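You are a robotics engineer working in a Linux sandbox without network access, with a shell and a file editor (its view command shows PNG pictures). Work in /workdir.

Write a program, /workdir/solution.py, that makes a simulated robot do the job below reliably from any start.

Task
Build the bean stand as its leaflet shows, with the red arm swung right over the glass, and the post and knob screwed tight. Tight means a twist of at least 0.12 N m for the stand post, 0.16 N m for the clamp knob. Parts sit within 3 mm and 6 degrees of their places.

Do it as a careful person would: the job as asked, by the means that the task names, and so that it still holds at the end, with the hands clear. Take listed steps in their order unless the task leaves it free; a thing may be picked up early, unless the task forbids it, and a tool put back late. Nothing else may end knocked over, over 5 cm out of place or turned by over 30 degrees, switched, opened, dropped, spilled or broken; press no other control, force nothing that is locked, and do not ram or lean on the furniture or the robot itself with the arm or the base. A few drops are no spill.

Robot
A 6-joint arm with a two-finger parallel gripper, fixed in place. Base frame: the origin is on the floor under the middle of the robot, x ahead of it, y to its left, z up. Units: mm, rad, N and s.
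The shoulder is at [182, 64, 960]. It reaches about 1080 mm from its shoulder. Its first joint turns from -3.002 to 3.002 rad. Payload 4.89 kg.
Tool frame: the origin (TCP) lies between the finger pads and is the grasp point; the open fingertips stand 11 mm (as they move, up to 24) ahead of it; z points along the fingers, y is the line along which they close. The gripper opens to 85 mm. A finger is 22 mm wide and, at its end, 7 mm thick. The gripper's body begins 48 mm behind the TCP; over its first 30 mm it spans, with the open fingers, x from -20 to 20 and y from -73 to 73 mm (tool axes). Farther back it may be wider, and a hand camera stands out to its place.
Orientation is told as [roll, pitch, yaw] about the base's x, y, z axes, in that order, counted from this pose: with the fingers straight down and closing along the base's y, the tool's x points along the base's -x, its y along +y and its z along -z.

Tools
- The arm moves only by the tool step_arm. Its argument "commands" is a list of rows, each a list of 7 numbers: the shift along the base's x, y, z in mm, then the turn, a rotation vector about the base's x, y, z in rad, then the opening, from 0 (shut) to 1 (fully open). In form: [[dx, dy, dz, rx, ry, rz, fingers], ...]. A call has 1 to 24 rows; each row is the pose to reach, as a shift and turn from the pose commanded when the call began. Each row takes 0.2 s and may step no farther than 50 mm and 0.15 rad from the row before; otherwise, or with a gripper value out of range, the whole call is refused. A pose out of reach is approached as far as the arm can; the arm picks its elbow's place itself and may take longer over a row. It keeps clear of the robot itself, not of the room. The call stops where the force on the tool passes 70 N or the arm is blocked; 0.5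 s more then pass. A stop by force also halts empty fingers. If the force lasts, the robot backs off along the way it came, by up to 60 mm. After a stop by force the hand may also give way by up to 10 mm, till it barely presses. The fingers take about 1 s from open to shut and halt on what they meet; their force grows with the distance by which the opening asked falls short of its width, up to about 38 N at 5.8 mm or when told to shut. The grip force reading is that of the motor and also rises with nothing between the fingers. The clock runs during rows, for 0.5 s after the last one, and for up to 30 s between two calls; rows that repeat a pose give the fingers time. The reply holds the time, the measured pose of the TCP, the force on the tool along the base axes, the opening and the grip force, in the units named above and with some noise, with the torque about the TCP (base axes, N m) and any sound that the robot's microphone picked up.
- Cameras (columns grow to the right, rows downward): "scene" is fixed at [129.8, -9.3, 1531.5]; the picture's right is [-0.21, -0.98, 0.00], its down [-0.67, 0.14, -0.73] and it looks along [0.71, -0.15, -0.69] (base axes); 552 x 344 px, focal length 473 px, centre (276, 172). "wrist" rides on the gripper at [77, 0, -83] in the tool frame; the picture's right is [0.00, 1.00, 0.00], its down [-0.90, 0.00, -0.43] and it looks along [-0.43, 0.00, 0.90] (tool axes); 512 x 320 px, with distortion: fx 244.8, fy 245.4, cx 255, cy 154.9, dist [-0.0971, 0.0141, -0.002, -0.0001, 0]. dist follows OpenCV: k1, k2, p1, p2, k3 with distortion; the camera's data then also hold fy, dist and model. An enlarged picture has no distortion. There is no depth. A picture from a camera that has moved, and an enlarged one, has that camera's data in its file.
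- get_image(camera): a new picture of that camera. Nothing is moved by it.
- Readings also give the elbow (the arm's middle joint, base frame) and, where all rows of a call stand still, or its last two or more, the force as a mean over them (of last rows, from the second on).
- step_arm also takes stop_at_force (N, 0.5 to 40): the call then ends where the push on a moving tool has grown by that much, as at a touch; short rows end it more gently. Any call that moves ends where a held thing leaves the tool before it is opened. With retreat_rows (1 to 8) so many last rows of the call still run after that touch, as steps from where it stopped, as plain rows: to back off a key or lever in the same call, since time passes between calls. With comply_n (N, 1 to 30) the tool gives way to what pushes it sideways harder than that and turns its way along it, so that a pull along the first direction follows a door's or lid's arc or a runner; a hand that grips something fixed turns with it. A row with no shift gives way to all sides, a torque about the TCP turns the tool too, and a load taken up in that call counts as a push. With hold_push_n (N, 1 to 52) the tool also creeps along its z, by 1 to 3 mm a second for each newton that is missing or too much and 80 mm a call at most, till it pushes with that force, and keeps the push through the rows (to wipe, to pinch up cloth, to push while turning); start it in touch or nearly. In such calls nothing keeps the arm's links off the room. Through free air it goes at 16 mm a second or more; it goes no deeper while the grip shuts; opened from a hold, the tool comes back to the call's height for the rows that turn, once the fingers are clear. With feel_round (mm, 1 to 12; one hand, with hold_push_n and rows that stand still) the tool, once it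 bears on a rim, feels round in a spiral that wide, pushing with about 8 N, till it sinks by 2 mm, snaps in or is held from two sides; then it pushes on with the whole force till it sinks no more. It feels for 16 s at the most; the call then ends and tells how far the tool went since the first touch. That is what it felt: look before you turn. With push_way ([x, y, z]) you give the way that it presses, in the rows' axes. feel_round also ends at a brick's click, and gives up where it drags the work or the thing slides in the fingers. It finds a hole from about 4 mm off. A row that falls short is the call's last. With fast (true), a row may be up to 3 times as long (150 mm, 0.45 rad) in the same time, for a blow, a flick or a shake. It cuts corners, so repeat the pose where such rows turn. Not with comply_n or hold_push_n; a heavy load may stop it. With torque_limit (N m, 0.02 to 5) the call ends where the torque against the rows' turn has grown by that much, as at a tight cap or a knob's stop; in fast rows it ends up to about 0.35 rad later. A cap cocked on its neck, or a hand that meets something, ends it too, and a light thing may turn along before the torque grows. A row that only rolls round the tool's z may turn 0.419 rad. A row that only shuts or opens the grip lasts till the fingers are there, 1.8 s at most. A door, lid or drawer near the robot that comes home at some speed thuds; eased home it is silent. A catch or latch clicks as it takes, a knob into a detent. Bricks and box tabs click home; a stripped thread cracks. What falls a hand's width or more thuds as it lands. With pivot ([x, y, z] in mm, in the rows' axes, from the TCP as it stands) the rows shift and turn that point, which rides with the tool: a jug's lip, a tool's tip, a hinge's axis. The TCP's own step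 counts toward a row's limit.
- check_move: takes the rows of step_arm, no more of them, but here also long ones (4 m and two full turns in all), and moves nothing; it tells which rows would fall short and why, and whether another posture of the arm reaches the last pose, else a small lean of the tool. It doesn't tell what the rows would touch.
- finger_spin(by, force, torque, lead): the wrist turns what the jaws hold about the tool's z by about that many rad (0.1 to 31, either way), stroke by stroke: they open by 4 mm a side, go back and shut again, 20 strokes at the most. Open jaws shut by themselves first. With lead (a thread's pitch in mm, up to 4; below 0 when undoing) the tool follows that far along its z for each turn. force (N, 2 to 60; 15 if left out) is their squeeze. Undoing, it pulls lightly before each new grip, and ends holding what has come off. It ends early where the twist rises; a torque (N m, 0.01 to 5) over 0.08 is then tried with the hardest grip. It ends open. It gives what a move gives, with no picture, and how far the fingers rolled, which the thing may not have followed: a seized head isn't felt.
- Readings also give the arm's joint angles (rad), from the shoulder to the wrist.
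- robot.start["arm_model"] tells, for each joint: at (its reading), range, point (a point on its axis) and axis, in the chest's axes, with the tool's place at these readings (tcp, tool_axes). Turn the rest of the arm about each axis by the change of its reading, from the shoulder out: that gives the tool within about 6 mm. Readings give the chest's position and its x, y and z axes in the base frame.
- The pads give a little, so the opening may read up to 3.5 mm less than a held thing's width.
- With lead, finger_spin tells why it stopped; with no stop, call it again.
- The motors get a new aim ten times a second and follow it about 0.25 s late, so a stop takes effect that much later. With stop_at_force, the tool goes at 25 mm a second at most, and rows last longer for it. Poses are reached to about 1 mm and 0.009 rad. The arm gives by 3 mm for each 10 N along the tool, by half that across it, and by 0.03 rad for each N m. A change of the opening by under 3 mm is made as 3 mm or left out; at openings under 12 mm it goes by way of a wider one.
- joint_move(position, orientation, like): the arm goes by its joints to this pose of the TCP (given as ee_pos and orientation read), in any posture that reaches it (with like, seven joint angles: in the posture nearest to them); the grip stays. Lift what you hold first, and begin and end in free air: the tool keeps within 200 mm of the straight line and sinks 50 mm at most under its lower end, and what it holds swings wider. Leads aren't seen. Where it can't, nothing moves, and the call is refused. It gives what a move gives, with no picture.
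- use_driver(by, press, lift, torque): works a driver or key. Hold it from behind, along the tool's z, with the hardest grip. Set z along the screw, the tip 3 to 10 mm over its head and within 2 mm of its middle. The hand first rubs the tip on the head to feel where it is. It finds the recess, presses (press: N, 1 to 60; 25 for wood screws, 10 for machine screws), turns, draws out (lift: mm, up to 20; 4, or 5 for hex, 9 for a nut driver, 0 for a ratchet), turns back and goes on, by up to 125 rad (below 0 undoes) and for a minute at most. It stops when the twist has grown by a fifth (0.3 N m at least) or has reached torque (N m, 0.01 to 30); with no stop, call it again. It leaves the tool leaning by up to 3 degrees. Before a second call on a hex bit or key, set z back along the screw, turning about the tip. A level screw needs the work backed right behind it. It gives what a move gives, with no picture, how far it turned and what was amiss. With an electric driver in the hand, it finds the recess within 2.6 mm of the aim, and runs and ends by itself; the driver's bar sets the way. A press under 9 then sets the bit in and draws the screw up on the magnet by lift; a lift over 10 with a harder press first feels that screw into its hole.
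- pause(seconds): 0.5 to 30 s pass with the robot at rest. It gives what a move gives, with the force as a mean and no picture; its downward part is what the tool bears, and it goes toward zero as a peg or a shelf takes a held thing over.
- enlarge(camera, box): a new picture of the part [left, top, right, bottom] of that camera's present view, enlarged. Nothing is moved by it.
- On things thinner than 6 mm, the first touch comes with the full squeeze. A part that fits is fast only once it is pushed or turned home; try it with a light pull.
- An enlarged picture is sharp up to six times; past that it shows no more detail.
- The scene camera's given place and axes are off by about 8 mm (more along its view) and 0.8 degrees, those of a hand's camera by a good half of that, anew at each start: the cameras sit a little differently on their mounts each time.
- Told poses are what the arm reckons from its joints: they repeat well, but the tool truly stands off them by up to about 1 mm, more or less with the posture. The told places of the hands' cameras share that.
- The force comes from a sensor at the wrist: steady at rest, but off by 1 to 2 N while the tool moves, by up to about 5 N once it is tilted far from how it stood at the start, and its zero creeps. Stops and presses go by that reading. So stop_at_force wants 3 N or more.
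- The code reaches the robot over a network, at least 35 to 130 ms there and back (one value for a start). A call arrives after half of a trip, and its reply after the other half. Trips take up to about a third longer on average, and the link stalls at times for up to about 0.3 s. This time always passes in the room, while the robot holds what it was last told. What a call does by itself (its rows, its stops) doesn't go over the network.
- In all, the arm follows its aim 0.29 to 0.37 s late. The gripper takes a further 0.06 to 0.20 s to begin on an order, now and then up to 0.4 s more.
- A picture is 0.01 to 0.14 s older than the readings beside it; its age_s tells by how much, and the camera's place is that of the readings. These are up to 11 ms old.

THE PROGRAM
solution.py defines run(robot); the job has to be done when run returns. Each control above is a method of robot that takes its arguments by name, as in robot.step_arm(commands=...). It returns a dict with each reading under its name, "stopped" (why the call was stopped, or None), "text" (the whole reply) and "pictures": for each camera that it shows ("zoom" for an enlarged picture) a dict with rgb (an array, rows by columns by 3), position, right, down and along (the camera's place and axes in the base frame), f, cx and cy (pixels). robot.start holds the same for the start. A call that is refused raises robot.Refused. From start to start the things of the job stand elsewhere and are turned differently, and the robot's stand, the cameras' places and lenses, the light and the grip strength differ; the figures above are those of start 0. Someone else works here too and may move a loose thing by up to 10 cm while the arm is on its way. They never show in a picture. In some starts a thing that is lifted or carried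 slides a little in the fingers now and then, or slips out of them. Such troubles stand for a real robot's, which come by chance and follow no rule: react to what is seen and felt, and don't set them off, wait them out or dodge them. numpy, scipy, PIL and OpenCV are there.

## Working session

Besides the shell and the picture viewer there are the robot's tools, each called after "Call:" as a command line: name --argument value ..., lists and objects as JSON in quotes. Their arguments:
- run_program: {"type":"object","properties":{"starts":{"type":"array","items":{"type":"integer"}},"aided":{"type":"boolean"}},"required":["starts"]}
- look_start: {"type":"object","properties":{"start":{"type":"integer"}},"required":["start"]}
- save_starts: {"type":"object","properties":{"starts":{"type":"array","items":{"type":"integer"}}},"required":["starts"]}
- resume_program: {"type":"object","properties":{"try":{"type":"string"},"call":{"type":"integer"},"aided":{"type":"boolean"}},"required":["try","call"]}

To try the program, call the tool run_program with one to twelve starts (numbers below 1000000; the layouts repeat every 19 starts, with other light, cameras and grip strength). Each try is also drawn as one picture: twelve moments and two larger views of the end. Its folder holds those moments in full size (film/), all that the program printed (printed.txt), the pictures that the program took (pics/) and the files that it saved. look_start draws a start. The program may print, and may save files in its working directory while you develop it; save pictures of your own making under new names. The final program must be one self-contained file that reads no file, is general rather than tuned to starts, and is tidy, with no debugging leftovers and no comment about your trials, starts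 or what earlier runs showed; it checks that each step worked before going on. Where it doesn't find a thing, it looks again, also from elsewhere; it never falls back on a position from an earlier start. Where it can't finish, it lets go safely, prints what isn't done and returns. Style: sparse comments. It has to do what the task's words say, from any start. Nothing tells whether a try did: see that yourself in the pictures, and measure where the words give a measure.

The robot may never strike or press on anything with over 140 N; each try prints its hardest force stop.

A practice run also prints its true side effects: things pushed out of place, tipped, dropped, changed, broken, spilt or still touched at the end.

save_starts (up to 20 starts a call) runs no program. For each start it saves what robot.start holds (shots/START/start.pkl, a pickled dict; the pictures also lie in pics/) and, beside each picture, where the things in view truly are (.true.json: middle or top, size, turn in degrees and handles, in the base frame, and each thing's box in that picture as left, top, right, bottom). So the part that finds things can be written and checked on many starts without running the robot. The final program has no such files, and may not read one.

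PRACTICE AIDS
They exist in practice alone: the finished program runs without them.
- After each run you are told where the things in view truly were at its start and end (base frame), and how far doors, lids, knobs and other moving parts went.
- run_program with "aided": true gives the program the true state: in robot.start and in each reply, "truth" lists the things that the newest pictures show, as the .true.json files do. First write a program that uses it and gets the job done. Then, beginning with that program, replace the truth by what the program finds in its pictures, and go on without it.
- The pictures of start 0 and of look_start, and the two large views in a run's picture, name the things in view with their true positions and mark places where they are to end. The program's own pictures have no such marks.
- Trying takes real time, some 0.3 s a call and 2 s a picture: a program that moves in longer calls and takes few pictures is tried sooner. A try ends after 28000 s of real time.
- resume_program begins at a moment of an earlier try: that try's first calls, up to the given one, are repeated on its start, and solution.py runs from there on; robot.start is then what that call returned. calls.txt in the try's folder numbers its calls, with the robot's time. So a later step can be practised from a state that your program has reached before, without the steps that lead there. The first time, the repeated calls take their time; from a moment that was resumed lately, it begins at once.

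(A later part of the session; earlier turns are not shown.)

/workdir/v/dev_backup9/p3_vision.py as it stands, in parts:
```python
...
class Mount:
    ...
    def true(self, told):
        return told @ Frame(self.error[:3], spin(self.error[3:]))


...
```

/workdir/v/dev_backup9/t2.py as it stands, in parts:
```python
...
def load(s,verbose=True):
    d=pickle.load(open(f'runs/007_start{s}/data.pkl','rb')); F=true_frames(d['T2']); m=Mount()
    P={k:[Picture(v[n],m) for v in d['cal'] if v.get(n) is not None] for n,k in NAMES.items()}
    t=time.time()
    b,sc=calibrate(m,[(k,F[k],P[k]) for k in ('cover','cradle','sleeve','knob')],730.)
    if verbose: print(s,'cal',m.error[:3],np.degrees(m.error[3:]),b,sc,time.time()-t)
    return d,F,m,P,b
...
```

Call:
run_program --starts '[40001,40002,40003,40004,40005,40006,40007,40008,40009,40010,40011,40012]'

```text
start 40001: the program ran to its end; ended at 1216 s after 662 calls; force stops 0; side effects: none; picture: runs/072_start40001/film.png
truly, at the start (base frame, mm): stand base middle [842.0, 159.0, 741.0], turned 130.0 degrees; glass cradle middle [936.0, -121.0, 742.0], turned -36.0 degrees; measuring glass middle [925.0, 10.0, 763.0], turned -95.0 degrees; spacer sleeve middle [510.0, 173.0, 745.0], turned 163.0 degrees; swing arm middle [728.0, 90.0, 741.0], turned -38.0 degrees; bean hopper middle [700.0, 262.0, 778.0], turned -45.0 degrees; stopper rod middle [649.0, 211.0, 806.0], turned -45.0 degrees; hopper cover middle [791.0, -56.0, 742.0], turned -44.0 degrees; stand post middle [608.0, 170.0, 800.0], turned -45.0 degrees; clamp knob middle [638.0, 27.0, 741.0], turned -6.0 degrees; yellow bulb adapter middle [392.0, 421.0, 777.0], turned -45.0 degrees; dome night light middle [336.0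, 364.0, 773.0], turned -45.0 degrees; blue bulb middle [453.0, 360.0, 772.0], turned -45.0 degrees; red bulb middle [397.0, 303.0, 772.0], turned -45.0 degrees; green bulb adapter middle [514.0, 299.0, 777.0], turned -45.0 degrees; blue bulb adapter middle [458.0, 243.0, 777.0], turned -45.0 degrees
truly, at the end (base frame, mm): stand base middle [842.0, 159.0, 741.0], turned 130.0 degrees; glass cradle middle [814.0, 193.0, 756.0], turned 8.0 degrees; measuring glass middle [813.0, 193.0, 781.0], turned -82.0 degrees; spacer sleeve middle [877.0, 116.0, 830.0], turned 180.0 degrees; swing arm middle [843.0, 158.0, 854.0], turned 129.0 degrees; bean hopper middle [812.0, 194.0, 868.0], turned -51.0 degrees; stopper rod middle [811.0, 195.0, 900.0], turned -45.0 degrees; hopper cover middle [812.0, 195.0, 917.0], turned -25.0 degrees; stand post middle [877.0, 117.0, 810.0], turned -64.0 degrees; clamp knob middle [877.0, 117.0, 878.0], turned 3.0 degrees; bean stand leaflet middle [1008.0, 241.0, 863.0], turned -46.0 degrees; green bulb adapter middle [514.0, 299.0, 777.0], turned -45.0 degrees
truly, parts that move: brown mailer left inner wall turns from 90 (shut) to 0 (open) degrees: 0 at the start, 0 to 0 on the way, 0 at the end; brown mailer left wall top turns from 90 (shut) to 0 (open) degrees: 0 at the start, 0 to 0 on the way, 0 at the end; brown mailer left outer wall turns from 90 (shut) to 0 (open) degrees: -0 at the start, -0 to -0 on the way, -0 at the end; brown mailer left lid wing turns from 90 (shut) to 0 (open) degrees: 0 at the start, 0 to 0 on the way, 0 at the end; brown mailer left back ear turns from 90 (shut) to 0 (open) degrees: 0 at the start, 0 to 0 on the way, 0 at the end; brown mailer left front ear turns from 90 (shut) to 0 (open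) degrees: -0 at the start, -0 to -0 on the way, -0 at the end
The bean stand is built.

start 40002: the program ran to its end; ended at 1049 s after 553 calls; force stops 0; side effects: none; picture: runs/072_start40002/film.png
truly, at the start (base frame, mm): stand base middle [861.0, 149.0, 741.0], turned -46.0 degrees; glass cradle middle [878.0, -156.0, 742.0], turned 116.0 degrees; measuring glass middle [943.0, -73.0, 763.0], turned 11.0 degrees; spacer sleeve middle [828.0, -97.0, 745.0], turned 45.0 degrees; swing arm middle [767.0, 36.0, 741.0], turned 112.0 degrees; bean hopper middle [575.0, 110.0, 772.0], turned -13.0 degrees; stopper rod middle [684.0, 175.0, 806.0], turned -45.0 degrees; hopper cover middle [1033.0, -10.0, 742.0], turned 100.0 degrees; stand post middle [643.0, 134.0, 800.0], turned -45.0 degrees; clamp knob middle [677.0, -23.0, 741.0], turned 82.0 degrees
truly, at the end (base frame, mm): stand base middle [861.0, 150.0, 741.0], turned -46.0 degrees; glass cradle middle [892.0, 117.0, 756.0], turned -158.0 degrees; measuring glass middle [892.0, 116.0, 781.0], turned 23.0 degrees; spacer sleeve middle [823.0, 189.0, 830.0], turned 67.0 degrees; swing arm middle [860.0, 151.0, 854.0], turned -47.0 degrees; bean hopper middle [892.0, 116.0, 868.0], turned -12.0 degrees; stopper rod middle [893.0, 115.0, 900.0], turned -50.0 degrees; hopper cover middle [894.0, 114.0, 917.0], turned 107.0 degrees; stand post middle [823.0, 189.0, 810.0], turned -63.0 degrees; clamp knob middle [823.0, 189.0, 878.0], turned 101.0 degrees; bean stand leaflet middle [1044.0, 217.0, 863.0], turned -47.0 degrees
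truly, parts that move: brown mailer left inner wall turns from 90 (shut) to 0 (open) degrees: 0 at the start, 0 to 0 on the way, 0 at the end; brown mailer left wall top turns from 90 (shut) to 0 (open) degrees: 0 at the start, 0 to 0 on the way, 0 at the end; brown mailer left outer wall turns from 90 (shut) to 0 (open) degrees: -0 at the start, -0 to -0 on the way, -0 at the end; brown mailer left front ear turns from 90 (shut) to 0 (open) degrees: -0 at the start, -0 to -0 on the way, -0 at the end; brown mailer left back ear turns from 90 (shut) to 0 (open) degrees: 0 at the start, 0 to 0 on the way, 0 at the end
The bean stand is built.

start 40003: the program ran to its end; ended at 924 s after 444 calls; force stops 0; side effects: none; picture: runs/072_start40003/film.png
truly, at the start (base frame, mm): stand base middle [752.0, 150.0, 741.0], turned -53.0 degrees; glass cradle middle [970.0, -49.0, 742.0], turned -31.0 degrees; measuring glass middle [871.0, -65.0, 763.0], turned 133.0 degrees; spacer sleeve middle [566.0, 107.0, 745.0], turned -89.0 degrees; swing arm middle [712.0, 7.0, 741.0], turned -73.0 degrees; bean hopper middle [535.0, 262.0, 772.0], turned 5.0 degrees; stopper rod middle [578.0, 211.0, 806.0], turned -45.0 degrees; hopper cover middle [674.0, -107.0, 742.0], turned -171.0 degrees; stand post middle [537.0, 170.0, 800.0], turned -45.0 degrees; clamp knob middle [608.0, -28.0, 741.0], turned -172.0 degrees; green bulb adapter middle [443.0, 299.0, 777.0], turned -45.0 degrees; blue bulb adapter middle [387.0, 243.0, 777.0], turned -45.0 degrees; blue bulb middle [383.0, 360.0, 772.0], turned -45.0 degrees; red bulb middle [326.0, 303.0, 772.0], turned -45.0 degrees; yellow bulb adapter middle [322.0, 421.0, 777.0], turned -45.0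 degrees; dome night light middle [265.0, 364.0, 773.0], turned -45.0 degrees
truly, at the end (base frame, mm): stand base middle [752.0, 151.0, 741.0], turned -53.0 degrees; glass cradle middle [778.0, 114.0, 756.0], turned -58.0 degrees; measuring glass middle [778.0, 114.0, 781.0], turned 145.0 degrees; spacer sleeve middle [719.0, 194.0, 830.0], turned -31.0 degrees; swing arm middle [750.0, 151.0, 854.0], turned -54.0 degrees; bean hopper middle [777.0, 113.0, 868.0], turned 33.0 degrees; stopper rod middle [777.0, 112.0, 900.0], turned -55.0 degrees; hopper cover middle [777.0, 112.0, 917.0], turned -150.0 degrees; stand post middle [719.0, 194.0, 810.0], turned -59.0 degrees; clamp knob middle [719.0, 194.0, 878.0], turned -146.0 degrees; bean stand leaflet middle [862.0, 319.0, 863.0], turned -49.0 degrees
truly, parts that move: brown mailer left inner wall turns from 90 (shut) to 0 (open) degrees: 0 at the start, 0 to 0 on the way, 0 at the end; brown mailer left wall top turns from 90 (shut) to 0 (open) degrees: 0 at the start, 0 to 0 on the way, 0 at the end; brown mailer left front ear turns from 90 (shut) to 0 (open) degrees: -0 at the start, -0 to -0 on the way, -0 at the end; brown mailer left outer wall turns from 90 (shut) to 0 (open) degrees: -0 at the start, -0 to -0 on the way, -0 at the end; brown mailer left back ear turns from 90 (shut) to 0 (open) degrees: 0 at the start, 0 to 0 on the way, 0 at the end; brown mailer left lid wing turns from 90 (shut) to 0 (open) degrees: 0 at the start, 0 to 0 on the way, 0 at the end
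The bean stand is built.

start 40004: the program ran to its end; ended at 962 s after 454 calls; force stops 0; side effects: none; picture: runs/072_start40004/film.png
truly, at the start (base frame, mm): stand base middle [860.0, 6.0, 741.0], turned 149.0 degrees; glass cradle middle [933.0, -220.0, 742.0], turned -63.0 degrees; measuring glass middle [796.0, -135.0, 763.0], turned -117.0 degrees; spacer sleeve middle [716.0, -164.0, 745.0], turned 88.0 degrees; swing arm middle [679.0, -61.0, 741.0], turned 14.0 degrees; bean hopper middle [521.0, 60.0, 772.0], turned -93.0 degrees; stopper rod middle [649.0, 69.0, 806.0], turned -45.0 degrees; hopper cover middle [1047.0, -192.0, 742.0], turned -67.0 degrees; stand post middle [608.0, 28.0, 800.0], turned -45.0 degrees; clamp knob middle [735.0, -227.0, 741.0], turned 132.0 degrees; blue bulb adapter middle [457.0, 101.0, 777.0], turned -45.0 degrees; green bulb adapter middle [514.0, 158.0, 777.0], turned -45.0 degrees; red bulb middle [397.0, 162.0, 772.0], turned -45.0 degrees; blue bulb middle [453.0, 218.0, 772.0], turned -45.0 degrees; dome night light middle [336.0, 223.0, 773.0], turned -45.0 degrees; yellow bulb adapter middle [392.0, 279.0, 777.0], turned -45.0 degrees
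truly, at the end (base frame, mm): stand base middle [860.0, 6.0, 741.0], turned 149.0 degrees; glass cradle middle [822.0, 29.0, 756.0], turned -49.0 degrees; measuring glass middle [822.0, 28.0, 781.0], turned -105.0 degrees; spacer sleeve middle [907.0, -23.0, 830.0], turned 118.0 degrees; swing arm middle [861.0, 5.0, 854.0], turned 149.0 degrees; bean hopper middle [821.0, 29.0, 868.0], turned -54.0 degrees; stopper rod middle [820.0, 29.0, 900.0], turned -45.0 degrees; hopper cover middle [819.0, 29.0, 917.0], turned -64.0 degrees; stand post middle [907.0, -22.0, 810.0], turned -74.0 degrees; clamp knob middle [907.0, -22.0, 878.0], turned 158.0 degrees; bean stand leaflet middle [970.0, 158.0, 863.0], turned -45.0 degrees; green bulb adapter middle [514.0, 158.0, 777.0], turned -45.0 degrees
truly, parts that move: brown mailer left inner wall turns from 90 (shut) to 0 (open) degrees: 0 at the start, 0 to 0 on the way, 0 at the end; brown mailer left wall top turns from 90 (shut) to 0 (open) degrees: 0 at the start, 0 to 0 on the way, 0 at the end; brown mailer left outer wall turns from 90 (shut) to 0 (open) degrees: -0 at the start, -0 to -0 on the way, -0 at the end; brown mailer left back ear turns from 90 (shut) to 0 (open) degrees: 0 at the start, 0 to 0 on the way, 0 at the end; brown mailer left lid wing turns from 90 (shut) to 0 (open) degrees: 0 at the start, 0 to 0 on the way, 0 at the end
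The bean stand is built.

start 40005: the program ran to its end; ended at 1044 s after 538 calls; force stops 0; side effects: none; picture: runs/072_start40005/film.png
truly, at the start (base frame, mm): stand base middle [911.0, -59.0, 741.0], turned -46.0 degrees; glass cradle middle [997.0, -252.0, 742.0], turned -117.0 degrees; measuring glass middle [897.0, -190.0, 763.0], turned 51.0 degrees; spacer sleeve middle [891.0, -276.0, 745.0], turned 66.0 degrees; swing arm middle [776.0, -111.0, 741.0], turned -58.0 degrees; bean hopper middle [610.0, -60.0, 772.0], turned -106.0 degrees; stopper rod middle [684.0, 34.0, 806.0], turned -45.0 degrees; hopper cover middle [786.0, -289.0, 742.0], turned -111.0 degrees; stand post middle [643.0, -7.0, 800.0], turned -45.0 degrees; clamp knob middle [703.0, -154.0, 741.0], turned -168.0 degrees; blue bulb adapter middle [493.0, 66.0, 777.0], turned -45.0 degrees; green bulb adapter middle [549.0, 122.0, 777.0], turned -45.0 degrees
truly, at the end (base frame, mm): stand base middle [911.0, -59.0, 741.0], turned -46.0 degrees; glass cradle middle [943.0, -91.0, 756.0], turned -64.0 degrees; measuring glass middle [942.0, -91.0, 781.0], turned 58.0 degrees; spacer sleeve middle [873.0, -19.0, 830.0], turned 81.0 degrees; swing arm middle [910.0, -58.0, 854.0], turned -46.0 degrees; bean hopper middle [943.0, -91.0, 868.0], turned -100.0 degrees; stopper rod middle [944.0, -91.0, 900.0], turned -50.0 degrees; hopper cover middle [944.0, -91.0, 917.0], turned -93.0 degrees; stand post middle [873.0, -20.0, 810.0], turned -109.0 degrees; clamp knob middle [873.0, -20.0, 878.0], turned -155.0 degrees; bean stand leaflet middle [1009.0, 103.0, 863.0], turned -49.0 degrees; lens box middle [1057.0, -315.0, 739.0], turned 43.0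 degrees
truly, parts that move: brown mailer left inner wall turns from 90 (shut) to 0 (open) degrees: 0 at the start, 0 to 0 on the way, 0 at the end; brown mailer left wall top turns from 90 (shut) to 0 (open) degrees: 0 at the start, 0 to 0 on the way, 0 at the end; brown mailer left back ear turns from 90 (shut) to 0 (open) degrees: 0 at the start, 0 to 0 on the way, 0 at the end; brown mailer left outer wall turns from 90 (shut) to 0 (open) degrees: -0 at the start, -0 to -0 on the way, -0 at the end; brown mailer left front ear turns from 90 (shut) to 0 (open) degrees: -0 at the start, -0 to -0 on the way, -0 at the end
The bean stand is built.

start 40006: the program ran to its end; ended at 1016 s after 511 calls; force stops 0; side effects: none; picture: runs/072_start40006/film.png
truly, at the start (base frame, mm): stand base middle [825.0, 231.0, 741.0], turned -68.0 degrees; glass cradle middle [808.0, -52.0, 742.0], turned -149.0 degrees; measuring glass middle [943.0, 94.0, 763.0], turned 133.0 degrees; spacer sleeve middle [575.0, 310.0, 745.0], turned 45.0 degrees; swing arm middle [700.0, 105.0, 741.0], turned 50.0 degrees; bean hopper middle [699.0, 427.0, 772.0], turned 124.0 degrees; stopper rod middle [649.0, 281.0, 806.0], turned -45.0 degrees; hopper cover middle [853.0, 36.0, 742.0], turned -33.0 degrees; stand post middle [608.0, 240.0, 800.0], turned -45.0 degrees; clamp knob middle [756.0, 20.0, 741.0], turned 134.0 degrees
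truly, at the end (base frame, mm): stand base middle [825.0, 231.0, 741.0], turned -68.0 degrees; glass cradle middle [842.0, 189.0, 756.0], turned -79.0 degrees; measuring glass middle [842.0, 190.0, 781.0], turned 140.0 degrees; spacer sleeve middle [804.0, 282.0, 830.0], turned 108.0 degrees; swing arm middle [824.0, 233.0, 854.0], turned -68.0 degrees; bean hopper middle [841.0, 189.0, 868.0], turned 111.0 degrees; stopper rod middle [841.0, 189.0, 900.0], turned -57.0 degrees; hopper cover middle [842.0, 189.0, 917.0], turned -22.0 degrees; stand post middle [804.0, 282.0, 810.0], turned -52.0 degrees; clamp knob middle [804.0, 282.0, 878.0], turned 148.0 degrees; bean stand leaflet middle [985.0, 356.0, 863.0], turned -45.0 degrees
truly, parts that move: brown mailer left inner wall turns from 90 (shut) to 0 (open) degrees: 0 at the start, 0 to 0 on the way, 0 at the end; brown mailer left wall top turns from 90 (shut) to 0 (open) degrees: 0 at the start, 0 to 0 on the way, 0 at the end; brown mailer left front ear turns from 90 (shut) to 0 (open) degrees: -0 at the start, -0 to -0 on the way, -0 at the end; brown mailer left outer wall turns from 90 (shut) to 0 (open) degrees: -0 at the start, -0 to -0 on the way, -0 at the end; brown mailer left back ear turns from 90 (shut) to 0 (open) degrees: 0 at the start, 0 to 0 on the way, 0 at the end
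The bean stand is built.

start 40007: the program ran to its end; ended at 987 s after 481 calls; force stops 0; side effects: none; picture: runs/072_start40007/film.png
truly, at the start (base frame, mm): stand base middle [903.0, 67.0, 741.0], turned -63.0 degrees; glass cradle middle [1070.0, -40.0, 742.0], turned 26.0 degrees; measuring glass middle [920.0, -193.0, 763.0], turned -80.0 degrees; spacer sleeve middle [624.0, 65.0, 745.0], turned -28.0 degrees; swing arm middle [795.0, -4.0, 741.0], turned -52.0 degrees; bean hopper middle [643.0, 173.0, 772.0], turned 52.0 degrees; stopper rod middle [720.0, 140.0, 806.0], turned -45.0 degrees; hopper cover middle [786.0, -119.0, 742.0], turned 149.0 degrees; stand post middle [679.0, 99.0, 800.0], turned -45.0 degrees; clamp knob middle [723.0, -70.0, 741.0], turned -39.0 degrees; blue bulb adapter middle [528.0, 172.0, 777.0], turned -45.0 degrees
truly, at the end (base frame, mm): stand base middle [902.0, 67.0, 741.0], turned -62.0 degrees; glass cradle middle [922.0, 28.0, 756.0], turned 121.0 degrees; measuring glass middle [922.0, 27.0, 781.0], turned -66.0 degrees; spacer sleeve middle [877.0, 116.0, 830.0], turned -66.0 degrees; swing arm middle [901.0, 69.0, 854.0], turned -62.0 degrees; bean hopper middle [923.0, 25.0, 868.0], turned 86.0 degrees; stopper rod middle [923.0, 24.0, 900.0], turned -52.0 degrees; hopper cover middle [923.0, 24.0, 917.0], turned 163.0 degrees; stand post middle [876.0, 115.0, 810.0], turned -117.0 degrees; clamp knob middle [877.0, 115.0, 878.0], turned -67.0 degrees; bean stand leaflet middle [1071.0, 200.0, 863.0], turned -46.0 degrees
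truly, parts that move: brown mailer left inner wall turns from 90 (shut) to 0 (open) degrees: 0 at the start, 0 to 0 on the way, 0 at the end; brown mailer left wall top turns from 90 (shut) to 0 (open) degrees: 0 at the start, 0 to 0 on the way, 0 at the end; brown mailer left outer wall turns from 90 (shut) to 0 (open) degrees: -0 at the start, -0 to -0 on the way, -0 at the end; brown mailer left front ear turns from 90 (shut) to 0 (open) degrees: -0 at the start, -0 to -0 on the way, -0 at the end; brown mailer left lid wing turns from 90 (shut) to 0 (open) degrees: 0 at the start, 0 to 0 on the way, 0 at the end
The bean stand is built.

start 40008: the program ran to its end; ended at 1001 s after 498 calls; force stops 0; side effects: none; picture: runs/072_start40008/film.png
truly, at the start (base frame, mm): stand base middle [975.0, 129.0, 741.0], turned -44.0 degrees; glass cradle middle [1013.0, -176.0, 742.0], turned 145.0 degrees; measuring glass middle [859.0, -59.0, 763.0], turned -6.0 degrees; spacer sleeve middle [924.0, -227.0, 745.0], turned -39.0 degrees; swing arm middle [756.0, 23.0, 741.0], turned -56.0 degrees; bean hopper middle [819.0, 310.0, 772.0], turned 125.0 degrees; stopper rod middle [755.0, 175.0, 806.0], turned -45.0 degrees; hopper cover middle [813.0, 109.0, 742.0], turned -136.0 degrees; stand post middle [714.0, 134.0, 800.0], turned -45.0 degrees; clamp knob middle [590.0, 118.0, 741.0], turned 84.0 degrees; blue bulb adapter middle [564.0, 207.0, 777.0], turned -45.0 degrees; green bulb adapter middle [620.0, 264.0, 777.0], turned -45.0 degrees; red bulb middle [503.0, 268.0, 772.0], turned -45.0 degrees; blue bulb middle [559.0, 325.0, 772.0], turned -45.0 degrees; dome night light middle [442.0, 329.0, 773.0], turned -45.0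 degrees; yellow bulb adapter middle [499.0, 385.0, 777.0], turned -45.0 degrees
truly, at the end (base frame, mm): stand base middle [975.0, 129.0, 741.0], turned -44.0 degrees; glass cradle middle [1007.0, 97.0, 756.0], turned 153.0 degrees; measuring glass middle [1007.0, 96.0, 781.0], turned 6.0 degrees; spacer sleeve middle [936.0, 167.0, 830.0], turned -16.0 degrees; swing arm middle [974.0, 130.0, 854.0], turned -45.0 degrees; bean hopper middle [1007.0, 96.0, 868.0], turned 117.0 degrees; stopper rod middle [1008.0, 96.0, 900.0], turned -59.0 degrees; hopper cover middle [1008.0, 96.0, 917.0], turned 111.0 degrees; stand post middle [936.0, 167.0, 810.0], turned -60.0 degrees; clamp knob middle [936.0, 167.0, 878.0], turned 134.0 degrees; bean stand leaflet middle [1092.0, 250.0, 863.0], turned -45.0 degrees; green bulb adapter middle [620.0, 264.0, 777.0], turned -45.0 degrees
truly, parts that move: brown mailer left inner wall turns from 90 (shut) to 0 (open) degrees: 0 at the start, 0 to 0 on the way, 0 at the end; brown mailer left lid wing turns from 90 (shut) to 0 (open) degrees: 0 at the start, 0 to 0 on the way, 0 at the end; brown mailer lid turns from 90 (shut) to 0 (open) degrees: -0 at the start, -0 to -0 on the way, -0 at the end; brown mailer left wall top turns from 90 (shut) to 0 (open) degrees: 0 at the start, 0 to 0 on the way, 0 at the end; brown mailer left outer wall turns from 90 (shut) to 0 (open) degrees: -0 at the start, -0 to -0 on the way, -0 at the end; brown mailer left front ear turns from 90 (shut) to 0 (open) degrees: -0 at the start, -0 to -0 on the way, -0 at the end; brown mailer left back ear turns from 90 (shut) to 0 (open) degrees: 0 at the start, 0 to 0 on the way, 0 at the end
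The bean stand is built.

start 40009: the program ran to its end; ended at 1024 s after 500 calls; force stops 0; side effects: none; picture: runs/072_start40009/film.png
truly, at the start (base frame, mm): stand base middle [855.0, 15.0, 741.0], turned 127.0 degrees; glass cradle middle [1015.0, -108.0, 742.0], turned 118.0 degrees; measuring glass middle [843.0, -251.0, 763.0], turned 23.0 degrees; spacer sleeve middle [681.0, 222.0, 745.0], turned 135.0 degrees; swing arm middle [742.0, -53.0, 741.0], turned -74.0 degrees; bean hopper middle [509.0, 13.0, 772.0], turned -92.0 degrees; stopper rod middle [649.0, 69.0, 806.0], turned -45.0 degrees; hopper cover middle [807.0, -156.0, 742.0], turned 66.0 degrees; stand post middle [608.0, 28.0, 800.0], turned -45.0 degrees; clamp knob middle [628.0, -99.0, 741.0], turned 100.0 degrees; green bulb adapter middle [514.0, 158.0, 777.0], turned -45.0 degrees; blue bulb adapter middle [457.0, 101.0, 777.0], turned -45.0 degrees; blue bulb middle [453.0, 218.0, 772.0], turned -45.0 degrees; red bulb middle [397.0, 162.0, 772.0], turned -45.0 degrees; bean stand leaflet middle [950.0, 183.0, 863.0], turned -45.0 degrees; yellow bulb adapter middle [392.0, 279.0, 777.0], turned -45.0 degrees
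truly, at the end (base frame, mm): stand base middle [855.0, 14.0, 741.0], turned 127.0 degrees; glass cradle middle [828.0, 49.0, 756.0], turned 141.0 degrees; measuring glass middle [829.0, 50.0, 781.0], turned 44.0 degrees; spacer sleeve middle [887.0, -30.0, 830.0], turned 135.0 degrees; swing arm middle [856.0, 13.0, 854.0], turned 126.0 degrees; bean hopper middle [828.0, 50.0, 868.0], turned -83.0 degrees; stopper rod middle [828.0, 51.0, 900.0], turned -45.0 degrees; hopper cover middle [827.0, 52.0, 917.0], turned 81.0 degrees; stand post middle [888.0, -30.0, 810.0], turned -83.0 degrees; clamp knob middle [888.0, -30.0, 878.0], turned 112.0 degrees; bean stand leaflet middle [950.0, 183.0, 863.0], turned -45.0 degrees; green bulb adapter middle [514.0, 158.0, 777.0], turned -45.0 degrees
truly, parts that move: brown mailer left inner wall turns from 90 (shut) to 0 (open) degrees: 0 at the start, 0 to 0 on the way, 0 at the end; brown mailer left lid wing turns from 90 (shut) to 0 (open) degrees: 0 at the start, 0 to 0 on the way, 0 at the end; brown mailer left back ear turns from 90 (shut) to 0 (open) degrees: 0 at the start, 0 to 0 on the way, 0 at the end; brown mailer left wall top turns from 90 (shut) to 0 (open) degrees: 0 at the start, 0 to 0 on the way, 0 at the end; brown mailer left outer wall turns from 90 (shut) to 0 (open) degrees: -0 at the start, -0 to -0 on the way, -0 at the end; brown mailer left front ear turns from 90 (shut) to 0 (open) degrees: -0 at the start, -0 to -0 on the way, -0 at the end
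The bean stand is built.

start 40010: the program ran to its end; ended at 1061 s after 554 calls; force stops 0; side effects: none; picture: runs/072_start40010/film.png
truly, at the start (base frame, mm): stand base middle [814.0, 57.0, 741.0], turned -47.0 degrees; glass cradle middle [947.0, -45.0, 742.0], turned 128.0 degrees; measuring glass middle [870.0, -224.0, 763.0], turned -77.0 degrees; spacer sleeve middle [824.0, -277.0, 745.0], turned -33.0 degrees; swing arm middle [690.0, -9.0, 741.0], turned -58.0 degrees; bean hopper middle [636.0, 214.0, 772.0], turned -119.0 degrees; stopper rod middle [614.0, 105.0, 806.0], turned -45.0 degrees; hopper cover middle [728.0, -187.0, 742.0], turned 103.0 degrees; stand post middle [573.0, 64.0, 800.0], turned -45.0 degrees; clamp knob middle [609.0, -81.0, 741.0], turned 56.0 degrees; blue bulb adapter middle [422.0, 136.0, 777.0], turned -45.0 degrees
truly, at the end (base frame, mm): stand base middle [814.0, 57.0, 741.0], turned -47.0 degrees; glass cradle middle [845.0, 25.0, 756.0], turned 116.0 degrees; measuring glass middle [845.0, 26.0, 781.0], turned -61.0 degrees; spacer sleeve middle [776.0, 98.0, 830.0], turned -11.0 degrees; swing arm middle [813.0, 59.0, 854.0], turned -47.0 degrees; bean hopper middle [844.0, 25.0, 868.0], turned -120.0 degrees; stopper rod middle [844.0, 25.0, 900.0], turned -51.0 degrees; hopper cover middle [845.0, 24.0, 917.0], turned 122.0 degrees; stand post middle [776.0, 97.0, 810.0], turned -63.0 degrees; clamp knob middle [776.0, 97.0, 878.0], turned 69.0 degrees; bean stand leaflet middle [950.0, 179.0, 863.0], turned -45.0 degrees
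truly, parts that move: brown mailer left inner wall turns from 90 (shut) to 0 (open) degrees: 0 at the start, 0 to 0 on the way, 0 at the end; brown mailer left wall top turns from 90 (shut) to 0 (open) degrees: 0 at the start, 0 to 0 on the way, 0 at the end; brown mailer left outer wall turns from 90 (shut) to 0 (open) degrees: -0 at the start, -0 to -0 on the way, -0 at the end; brown mailer left lid wing turns from 90 (shut) to 0 (open) degrees: 0 at the start, 0 to 0 on the way, 0 at the end; brown mailer left back ear turns from 90 (shut) to 0 (open) degrees: 0 at the start, 0 to 0 on the way, 0 at the end; brown mailer left front ear turns from 90 (shut) to 0 (open) degrees: -0 at the start, -0 to -0 on the way, -0 at the end
The bean stand is built.

start 40011: the program ran to its end; ended at 922 s after 437 calls; force stops 0; side effects: none; picture: runs/072_start40011/film.png
truly, at the start (base frame, mm): stand base middle [836.0, 93.0, 741.0], turned -30.0 degrees; glass cradle middle [1069.0, -98.0, 742.0], turned 62.0 degrees; measuring glass middle [916.0, -82.0, 763.0], turned 118.0 degrees; spacer sleeve middle [739.0, 265.0, 745.0], turned -166.0 degrees; swing arm middle [790.0, -107.0, 741.0], turned -42.0 degrees; bean hopper middle [626.0, -60.0, 772.0], turned 81.0 degrees; stopper rod middle [649.0, 140.0, 806.0], turned -45.0 degrees; hopper cover middle [533.0, 43.0, 742.0], turned 68.0 degrees; stand post middle [608.0, 99.0, 800.0], turned -45.0 degrees; clamp knob middle [725.0, -141.0, 741.0], turned -29.0 degrees; blue bulb adapter middle [458.0, 172.0, 777.0], turned -45.0 degrees; green bulb adapter middle [514.0, 228.0, 777.0], turned -45.0 degrees; red bulb middle [397.0, 233.0, 772.0], turned -45.0 degrees
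truly, at the end (base frame, mm): stand base middle [836.0, 93.0, 741.0], turned -30.0 degrees; glass cradle middle [875.0, 71.0, 756.0], turned 138.0 degrees; measuring glass middle [875.0, 71.0, 781.0], turned 128.0 degrees; spacer sleeve middle [788.0, 120.0, 830.0], turned 150.0 degrees; swing arm middle [834.0, 93.0, 854.0], turned -30.0 degrees; bean hopper middle [875.0, 69.0, 868.0], turned 96.0 degrees; stopper rod middle [876.0, 68.0, 900.0], turned -67.0 degrees; hopper cover middle [877.0, 69.0, 917.0], turned 57.0 degrees; stand post middle [788.0, 120.0, 810.0], turned -61.0 degrees; clamp knob middle [788.0, 120.0, 878.0], turned 2.0 degrees; bean stand leaflet middle [985.0, 215.0, 863.0], turned -45.0 degrees
truly, parts that move: brown mailer left inner wall turns from 90 (shut) to 0 (open) degrees: 0 at the start, 0 to 0 on the way, 0 at the end; brown mailer left wall top turns from 90 (shut) to 0 (open) degrees: 0 at the start, 0 to 0 on the way, 0 at the end; brown mailer left outer wall turns from 90 (shut) to 0 (open) degrees: -0 at the start, -0 to -0 on the way, -0 at the end; brown mailer left back ear turns from 90 (shut) to 0 (open) degrees: 0 at the start, 0 to 0 on the way, 0 at the end; brown mailer left lid wing turns from 90 (shut) to 0 (open) degrees: 0 at the start, 0 to 0 on the way, 0 at the end
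The bean stand is built.

start 40012: the program ran to its end; ended at 1114 s after 508 calls; force stops 0; side effects: none; picture: runs/072_start40012/film.png
truly, at the start (base frame, mm): stand base middle [760.0, 37.0, 741.0], turned -48.0 degrees; glass cradle middle [943.0, -64.0, 742.0], turned -149.0 degrees; measuring glass middle [883.0, -228.0, 763.0], turned 134.0 degrees; spacer sleeve middle [514.0, -15.0, 745.0], turned 120.0 degrees; swing arm middle [699.0, -78.0, 741.0], turned -36.0 degrees; bean hopper middle [665.0, 230.0, 772.0], turned 138.0 degrees; stopper rod middle [614.0, 105.0, 806.0], turned -45.0 degrees; hopper cover middle [818.0, -160.0, 742.0], turned -112.0 degrees; stand post middle [573.0, 64.0, 800.0], turned -45.0 degrees; clamp knob middle [797.0, -257.0, 741.0], turned 51.0 degrees; yellow bulb adapter middle [357.0, 315.0, 777.0], turned -45.0 degrees; dome night light middle [301.0, 258.0, 773.0], turned -45.0 degrees; blue bulb middle [418.0, 254.0, 772.0], turned -45.0 degrees; red bulb middle [361.0, 197.0, 772.0], turned -45.0 degrees; green bulb adapter middle [479.0, 193.0, 777.0], turned -45.0 degrees; blue bulb adapter middle [422.0, 136.0, 777.0], turned -45.0 degrees
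truly, at the end (base frame, mm): stand base middle [760.0, 37.0, 741.0], turned -48.0 degrees; glass cradle middle [789.0, 4.0, 756.0], turned -149.0 degrees; measuring glass middle [788.0, 4.0, 781.0], turned 148.0 degrees; spacer sleeve middle [723.0, 78.0, 830.0], turned 96.0 degrees; swing arm middle [759.0, 39.0, 854.0], turned -48.0 degrees; bean hopper middle [790.0, 3.0, 868.0], turned 117.0 degrees; stopper rod middle [790.0, 3.0, 900.0], turned -52.0 degrees; hopper cover middle [790.0, 3.0, 917.0], turned -101.0 degrees; stand post middle [723.0, 78.0, 810.0], turned -71.0 degrees; clamp knob middle [723.0, 78.0, 878.0], turned 89.0 degrees; bean stand leaflet middle [950.0, 179.0, 863.0], turned -45.0 degrees
truly, parts that move: brown mailer left inner wall turns from 90 (shut) to 0 (open) degrees: 0 at the start, 0 to 0 on the way, 0 at the end; brown mailer left wall top turns from 90 (shut) to 0 (open) degrees: 0 at the start, 0 to 0 on the way, 0 at the end; brown mailer left front ear turns from 90 (shut) to 0 (open) degrees: -0 at the start, -0 to -0 on the way, -0 at the end; brown mailer left outer wall turns from 90 (shut) to 0 (open) degrees: -0 at the start, -0 to -0 on the way, -0 at the end; brown mailer left back ear turns from 90 (shut) to 0 (open) degrees: 0 at the start, 0 to 0 on the way, 0 at the end
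Trouble: the cradle is not where it was expected.
The bean stand is built.
```

```bash
cd /workdir && cat dev/t50.py | head -40; ls runs/072_start40007
```

```text
import numpy as np
# base x y yaw | cradle | glass | sleeve | arm yaw | hopper | rod | cover | post
D="""30001 929 89 -51 957 54 957 53 894 132 -51 957 54 957 52 957 52 894 132
30002 796 103 -57 820 66 820 67 766 149 -57 820 66 820 65 821 64 766 149
30003 869 -2 -49 899 -37 899 -38 833 40 -50 898 -38 898 -39 899 -39 833 40
30004 770 41 -36 807 14 807 14 726 73 -36 807 15 808 15 809 14 726 73
30005 790 67 -38 825 40 825 40 747 101 -38 826 39 826 38 827 38 747 101
30006 842 71 -46 874 39 874 40 804 111 -46 874 39 874 38 875 39 804 110
30007 842 159 130 814 193 813 193 877 116 129 814 194 814 194 813 194 877 117
30008 861 149 -47 891 117 891 117 823 190 -47 892 117 893 116 893 116 823 189
30009 751 151 -53 779 115 778 115 718 195 -53 779 114 779 114 780 114 718 194
30010 860 6 149 822 29 822 29 907 -23 149 821 29 821 29 820 29 907 -22
30011 912 -59 -46 943 -92 944 -92 874 -19 -46 942 -93 943 -94 943 -93 873 -20
30012 824 231 -68 841 190 841 190 803 282 -67 842 190 842 189 843 189 803 282"""
for l in D.split('\n'):
    v=np.array(l.split(),float); b=v[1:3]; y=np.radians(v[3]); d=np.array([np.cos(y),np.sin(y)])
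    seat,post=b+45*d,b-55*d
    f=lambda p,q:round(float(np.linalg.norm(p-q)),1)
    print(int(v[0]),'cradle',f(v[4:6],seat),'glass',f(v[6:8],seat),'sleeve',f(v[8:10],post),'arm deg',v[10]-v[3],'hopper',f(v[11:13],seat),'rod',f(v[13:15],seat),'cover',f(v[15:17],seat),'cover-hopper',f(v[15:17],v[11:13]),'hopper-glass',f(v[11:13],v[6:8]))
calls.txt
film
film.png
pics
printed.txt
solution.py
```

View /workdir/runs/072_start40007/film.png

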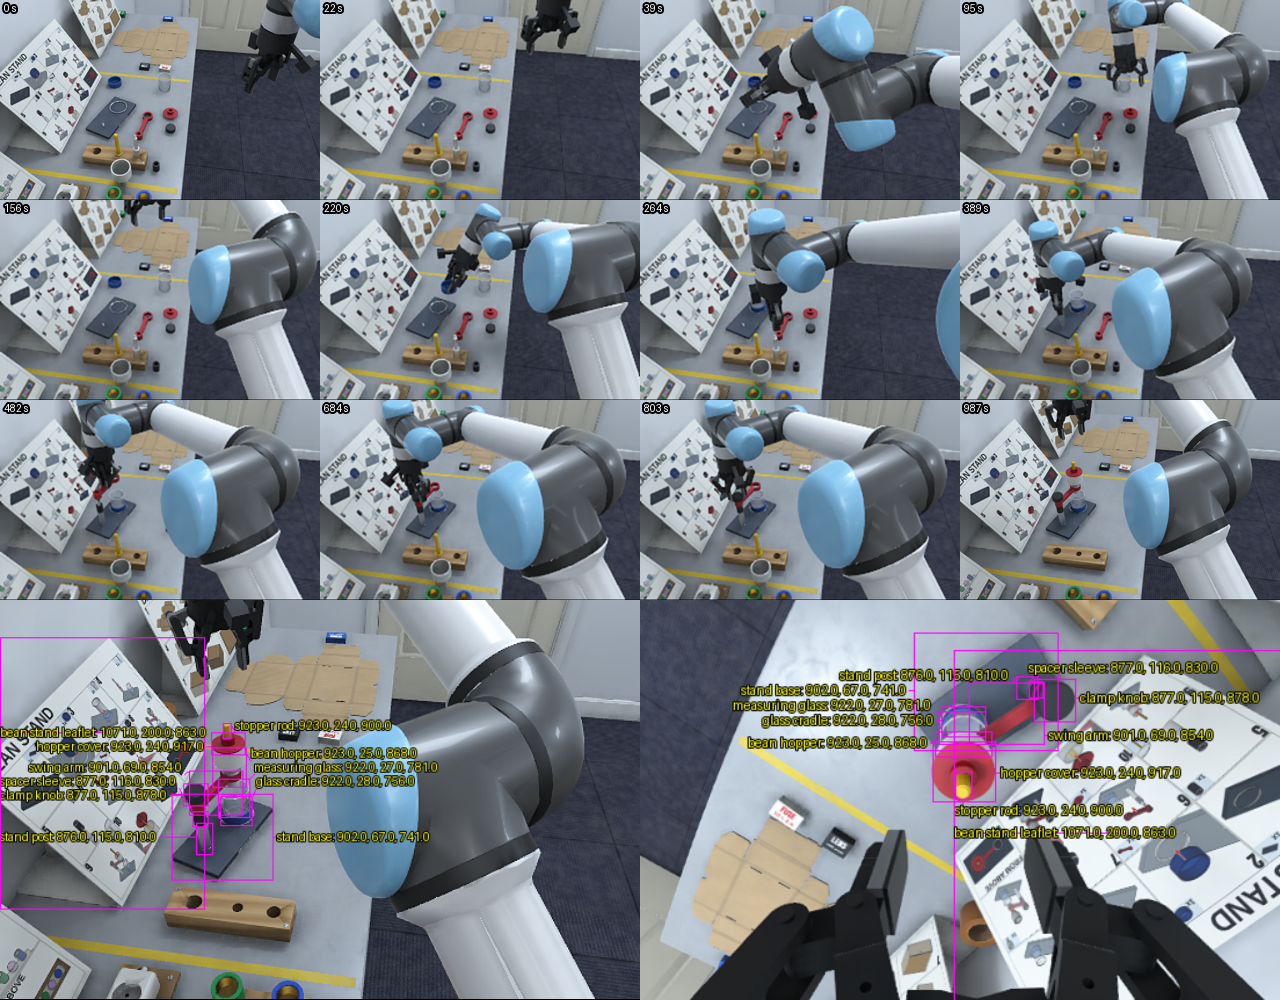

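```bash
cd /workdir && cat > dev/t52.py <<'E'
import numpy as np,sys
# start, base x y yaw | cradle | glass | sleeve | arm x y yaw | hopper | rod | cover | post | knob
for l in sys.stdin.read().strip().split('\n'):
    v=np.array(l.split(),float); b=v[1:3]; y=np.radians(v[3]); d=np.array([np.cos(y),np.sin(y)]); n=np.array([-d[1],d[0]])
    seat,postp=b+45*d,b-55*d
    cr,gl,sl,ar,ay,ho,ro,co,po,kn=v[4:6],v[6:8],v[8:10],v[10:12],v[12],v[13:15],v[15:17],v[17:19],v[19:21],v[21:23]
    f=lambda p,q:round(float(np.linalg.norm(p-q)),1)
    g=lambda p:(round(float((p-seat)@d),1),round(float((p-seat)@n),1))
    print(int(v[0]),'cradle',f(cr,seat),'glass',f(gl,cr),'post',f(po,postp),'sleeve',f(sl,po),'knob',f(kn,po),'armdeg',ay-v[3],'hopper',g(ho),'rod',g(ro),'cover',g(co),'cov-hop',f(co,ho),'hop-glass',f(ho,gl))
E
python3 dev/t52.py <<'E'
40001 842 159 130 814 193 813 193 877 116 843 158 129 812 194 811 195 812 195 877 117 877 117
40002 861 150 -46 892 117 892 116 823 189 860 151 -47 892 116 893 115 894 114 823 189 823 189
40003 752 151 -53 778 114 778 114 719 194 750 151 -54 777 113 777 112 777 112 719 194 719 194
40004 860 6 149 822 29 822 28 907 -23 861 5 149 821 29 820 29 819 29 907 -22 907 -22
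40005 911 -59 -46 943 -91 942 -91 873 -19 910 -58 -46 943 -91 944 -91 944 -91 873 -20 873 -20
40006 825 231 -68 842 189 842 190 804 282 824 233 -68 841 189 841 189 842 189 804 282 804 282
40007 902 67 -62 922 28 922 27 877 116 901 69 -62 923 25 923 24 923 24 876 115 877 115
40008 975 129 -44 1007 97 1007 96 936 167 974 130 -45 1007 96 1008 96 1008 96 936 167 936 167
40009 855 14 127 828 49 829 50 887 -30 856 13 126 828 50 828 51 827 52 888 -30 888 -30
40010 814 57 -47 845 25 845 26 776 98 813 59 -47 844 25 844 25 845 24 776 97 776 97
40011 836 93 -30 875 71 875 71 788 120 834 93 -30 875 69 876 68 877 69 788 120 788 120
40012 760 37 -48 789 4 788 4 723 78 759 39 -48 790 3 790 3 790 3 723 78 723 78
E
```

```text
40001 cradle 1.0 glass 1.0 post 0.4 sleeve 1.0 knob 0.0 armdeg -1.0 hopper (1.1, 0.5) rod (2.5, 0.6) cover (1.9, -0.2) cov-hop 1.0 hop-glass 1.4
40002 cradle 0.7 glass 1.0 post 0.6 sleeve 0.0 knob 0.0 armdeg -1.0 hopper (1.0, -1.3) rod (2.4, -1.3) cover (3.8, -1.3) cov-hop 2.8 hop-glass 0.0
40003 cradle 1.5 glass 0.0 post 0.9 sleeve 0.0 knob 0.0 armdeg -1.0 hopper (0.4, -2.9) rod (1.2, -3.5) cover (1.2, -3.5) cov-hop 1.0 hop-glass 1.4
40004 cradle 0.6 glass 1.0 post 0.4 sleeve 1.0 knob 0.0 armdeg 0.0 hopper (0.3, 0.4) rod (1.1, 0.9) cover (2.0, 1.4) cov-hop 2.0 hop-glass 1.4
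40005 cradle 0.8 glass 1.0 post 0.6 sleeve 1.0 knob 0.0 armdeg 0.0 hopper (0.2, 0.8) rod (0.9, 1.5) cover (0.9, 1.5) cov-hop 1.0 hop-glass 1.0
40006 cradle 0.3 glass 1.0 post 0.4 sleeve 0.0 knob 0.0 armdeg 0.0 hopper (-0.1, -0.9) rod (-0.1, -0.9) cover (0.3, 0.0) cov-hop 1.0 hop-glass 1.4
40007 cradle 1.3 glass 1.0 post 0.6 sleeve 1.4 knob 1.0 armdeg 0.0 hopper (1.9, -1.2) rod (2.8, -1.6) cover (2.8, -1.6) cov-hop 1.0 hop-glass 2.2
40008 cradle 0.8 glass 1.0 post 0.6 sleeve 0.0 knob 0.0 armdeg -1.0 hopper (0.9, -1.5) rod (1.7, -0.8) cover (1.7, -0.8) cov-hop 1.0 hop-glass 0.0
40009 cradle 0.9 glass 1.4 post 0.1 sleeve 1.0 knob 0.0 armdeg -1.0 hopper (-0.0, -0.1) rod (0.8, -0.7) cover (2.2, -0.5) cov-hop 2.2 hop-glass 1.0
40010 cradle 1.0 glass 1.0 post 0.5 sleeve 1.0 knob 0.0 armdeg 0.0 hopper (-1.1, 0.1) rod (-1.1, 0.1) cover (0.3, 0.2) cov-hop 1.4 hop-glass 1.4
40011 cradle 0.5 glass 0.0 post 0.6 sleeve 0.0 knob 0.0 armdeg 0.0 hopper (0.8, -1.3) rod (2.1, -1.7) cover (2.5, -0.3) cov-hop 2.0 hop-glass 2.0
40012 cradle 1.2 glass 1.0 post 0.2 sleeve 0.0 knob 0.0 armdeg 0.0 hopper (0.3, -0.5) rod (0.3, -0.5) cover (0.3, -0.5) cov-hop 0.0 hop-glass 2.2
```

```bash
cd /workdir && sed -n 110,194p dev/p2_shapes.py; ls shots | head -30; python3 - <<'E'
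import json,glob
f=sorted(glob.glob('/workdir/shots/0/pics/*scene*.true.json'))
print(f)
for t in json.load(open(f[0])) if f else []:
    print(t)
E
```

```text
        self.skin = np.vstack([body.skin() for body in bodies])
        self.spots = self.skin[np.linspace(0, len(self.skin) - 1, 150).astype(int)]
        self.middle = (self.skin.min(0) + self.skin.max(0)) / 2
        self.length = np.ptp(self.skin, axis=0).max()
        self.falls = bodies[0].falls() if self.round else []
        for down in downs:
            axes = Rotation.align_vectors([-UP], [down])[0].as_matrix()
            self.falls.append(Frame(-UP * (self.skin @ axes[2]).min(), axes))

    def turned_over(self, frame):
        return frame @ Frame(UP * self.height, FINGERS_DOWN)

    def let_go(self, frame):
        """Where the part comes to lie from that frame: a flat one, set on its edge, tips onto its foot."""
        if not self.flat or not 0.2 < leaning(frame) < 1.45:
            return frame
        edge = min(frame.outer(self.skin), key=lambda point: point[2])
        turned = Frame(edge, spin(unit(np.cross(frame.axes[:, 2], UP)) * leaning(frame))) @ Frame(-edge) @ frame
        return upright([*turned.at[:2], edge[2]], turned.yaw)

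    def hides(self, points, eye):
        steps = np.concatenate([np.arange(0.7, 8, 0.7), np.arange(8, 110, 2.0), np.arange(110, 220, 5.0)])
        rays = points[:, None] + unit(eye - points)[:, None] * steps[:, None]
        return np.any([body.holds(rays).any(1) for body in self.bodies], axis=0)

    def edges(self, eye):
        points, tangents = (np.vstack(x) for x in zip(*(body.edges(eye) for body in self.bodies)))
        if not self.round and eye[2] < self.height:
            level = tangents[:, 2] == 0
            points, tangents = np.vstack([points, points[level] * [1, 1, 0]]), np.vstack([tangents, tangents[level]])
        seen = np.ones(len(points), bool) if self.clear else ~self.hides(points, eye)
        return points[seen], tangents[seen]


SPAN = 100.0  # from the post's axis to the glass's
PLATE_TOP = 14.0
SHAPES = {
    "base": Shape(
        "slate",
        Turned([(29.9, 0), (33.3, 0), (33.3, 18.7), (31, 18.7), (29.9, 17.6)], [(33.3, 18.7), (29.9, 17.6)], x=SPAN),
        Turned([(0, 13), (3.9, 13), (3.9, 22.1), (3, 23.2), (0, 23.2)], [(3, 23.2), (3.9, 22.1)]),
        Slab(-40, 150, 50, PLATE_TOP, ends=True)),
    "cradle": Shape(
        "blue",
        Turned([(0, 0), (28.9, 0), (28.9, 24), (26.3, 24), (25.55, 23.3), (25.55, 3), (0, 3)],
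               [(28.9, 24), (25.55, 23.3), (28.8, 0.6)])),
    "glass": Shape(
        "pale",
        Turned([(0, 0), (23.5, 0), (27.6, 63.5), (29, 65), (28.2, 66), (0, 66)], [(26.8, 63.8), (23.35, 0)],
               beads=[(28.15, 65.05, 1.9)]),
        clear=True),
    "post": Shape(
        "steel",
        Turned([(0, 0), (9.95, 0), (9.95, 70.8), (6, 70.8), (6, 119.8), (3.9, 121), (3.9, 131), (3, 132.2), (0, 132.2)],
               [(9.95, 0), (9.95, 11.1), (9.95, 12.25), (9.95, 70.6), (6, 119.8), (3, 132.2)]),
        sunk=32),
    "sleeve": Shape(
        "black",
        Turned([(6.45, 0), (10.9, 0), (10.9, 30), (7.3, 30), (6.45, 29.2)], [(10.9, 30), (6.45, 29.2), (10.9, 0.4)])),
    "arm": Shape(
        "red",
        Turned([(6.4, 0), (12.95, 0), (12.95, 22), (6.4, 22)], [(12.95, 22), (6.4, 22)]),
        Turned([(13.1, 0), (18.95, 0), (18.95, 14), (14.1, 14), (13.1, 13)], [(18.95, 14), (13.1, 13)],
               x=SPAN, skip=lambda p: (p[:, 0] < -15) & (np.abs(p[:, 1]) < 8)),
        Slab(11, 82, 7, 14, ends=False),
        flat=True, downs=[(0.075, 0, 1), (-0.06, 1, 0), (-0.06, -1, 0)]),
    "knob": Shape(
        "black",
        Turned([(0, 0), (8, 0), (8, 4.3), (17.7, 4.3), (17.7, 19.4), (15.7, 21.3), (0, 21.3)],
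               [(15.7, 21.3), (17.6, 19.4), (17.7, 4.3), (8, 0)])),
    "hopper": Shape(
        "white",
        Turned([(8, 0), (12.5, 0), (12.5, 30), (17, 30), (17, 34), (28, 50.4), (28, 85), (24.6, 85), (24.6, 51),
                (13, 34), (8, 34)], [(27.95, 85), (24.6, 84.8), (28, 50.4), (17, 30), (12.5, 0)])),
    "rod": Shape(
        "yellow",
        Turned([(0, 0), (7.7, 0), (7.7, 11.8), (11.5, 11.8), (11.5, 15.8), (6, 15.8), (6, 103.3), (4.3, 105), (0, 105)],
               [(11.5, 15.8), (11.4, 11.8), (6, 103.3), (4.3, 105)])),
    "cover": Shape(
        "red",
        Turned([(6.85, 0.8), (7.6, 0), (22.7, 0), (23.5, 0.8), (23.5, 6.2), (28.45, 6.2), (28.45, 10.1), (11.8, 10.1),
                (11.8, 24), (6.85, 24)],
               [(28.45, 10.1), (28.4, 6.2), (11.8, 24), (6.85, 24), (23.5, 0.8), (6.85, 0.8)]),
        flat=True),
}
0
1
10
107
11
12
13
14
15
16
17
18
2
3
4
5
6
7
8
88
9
['/workdir/shots/0/pics/000_scene.true.json']
time_s
things
```

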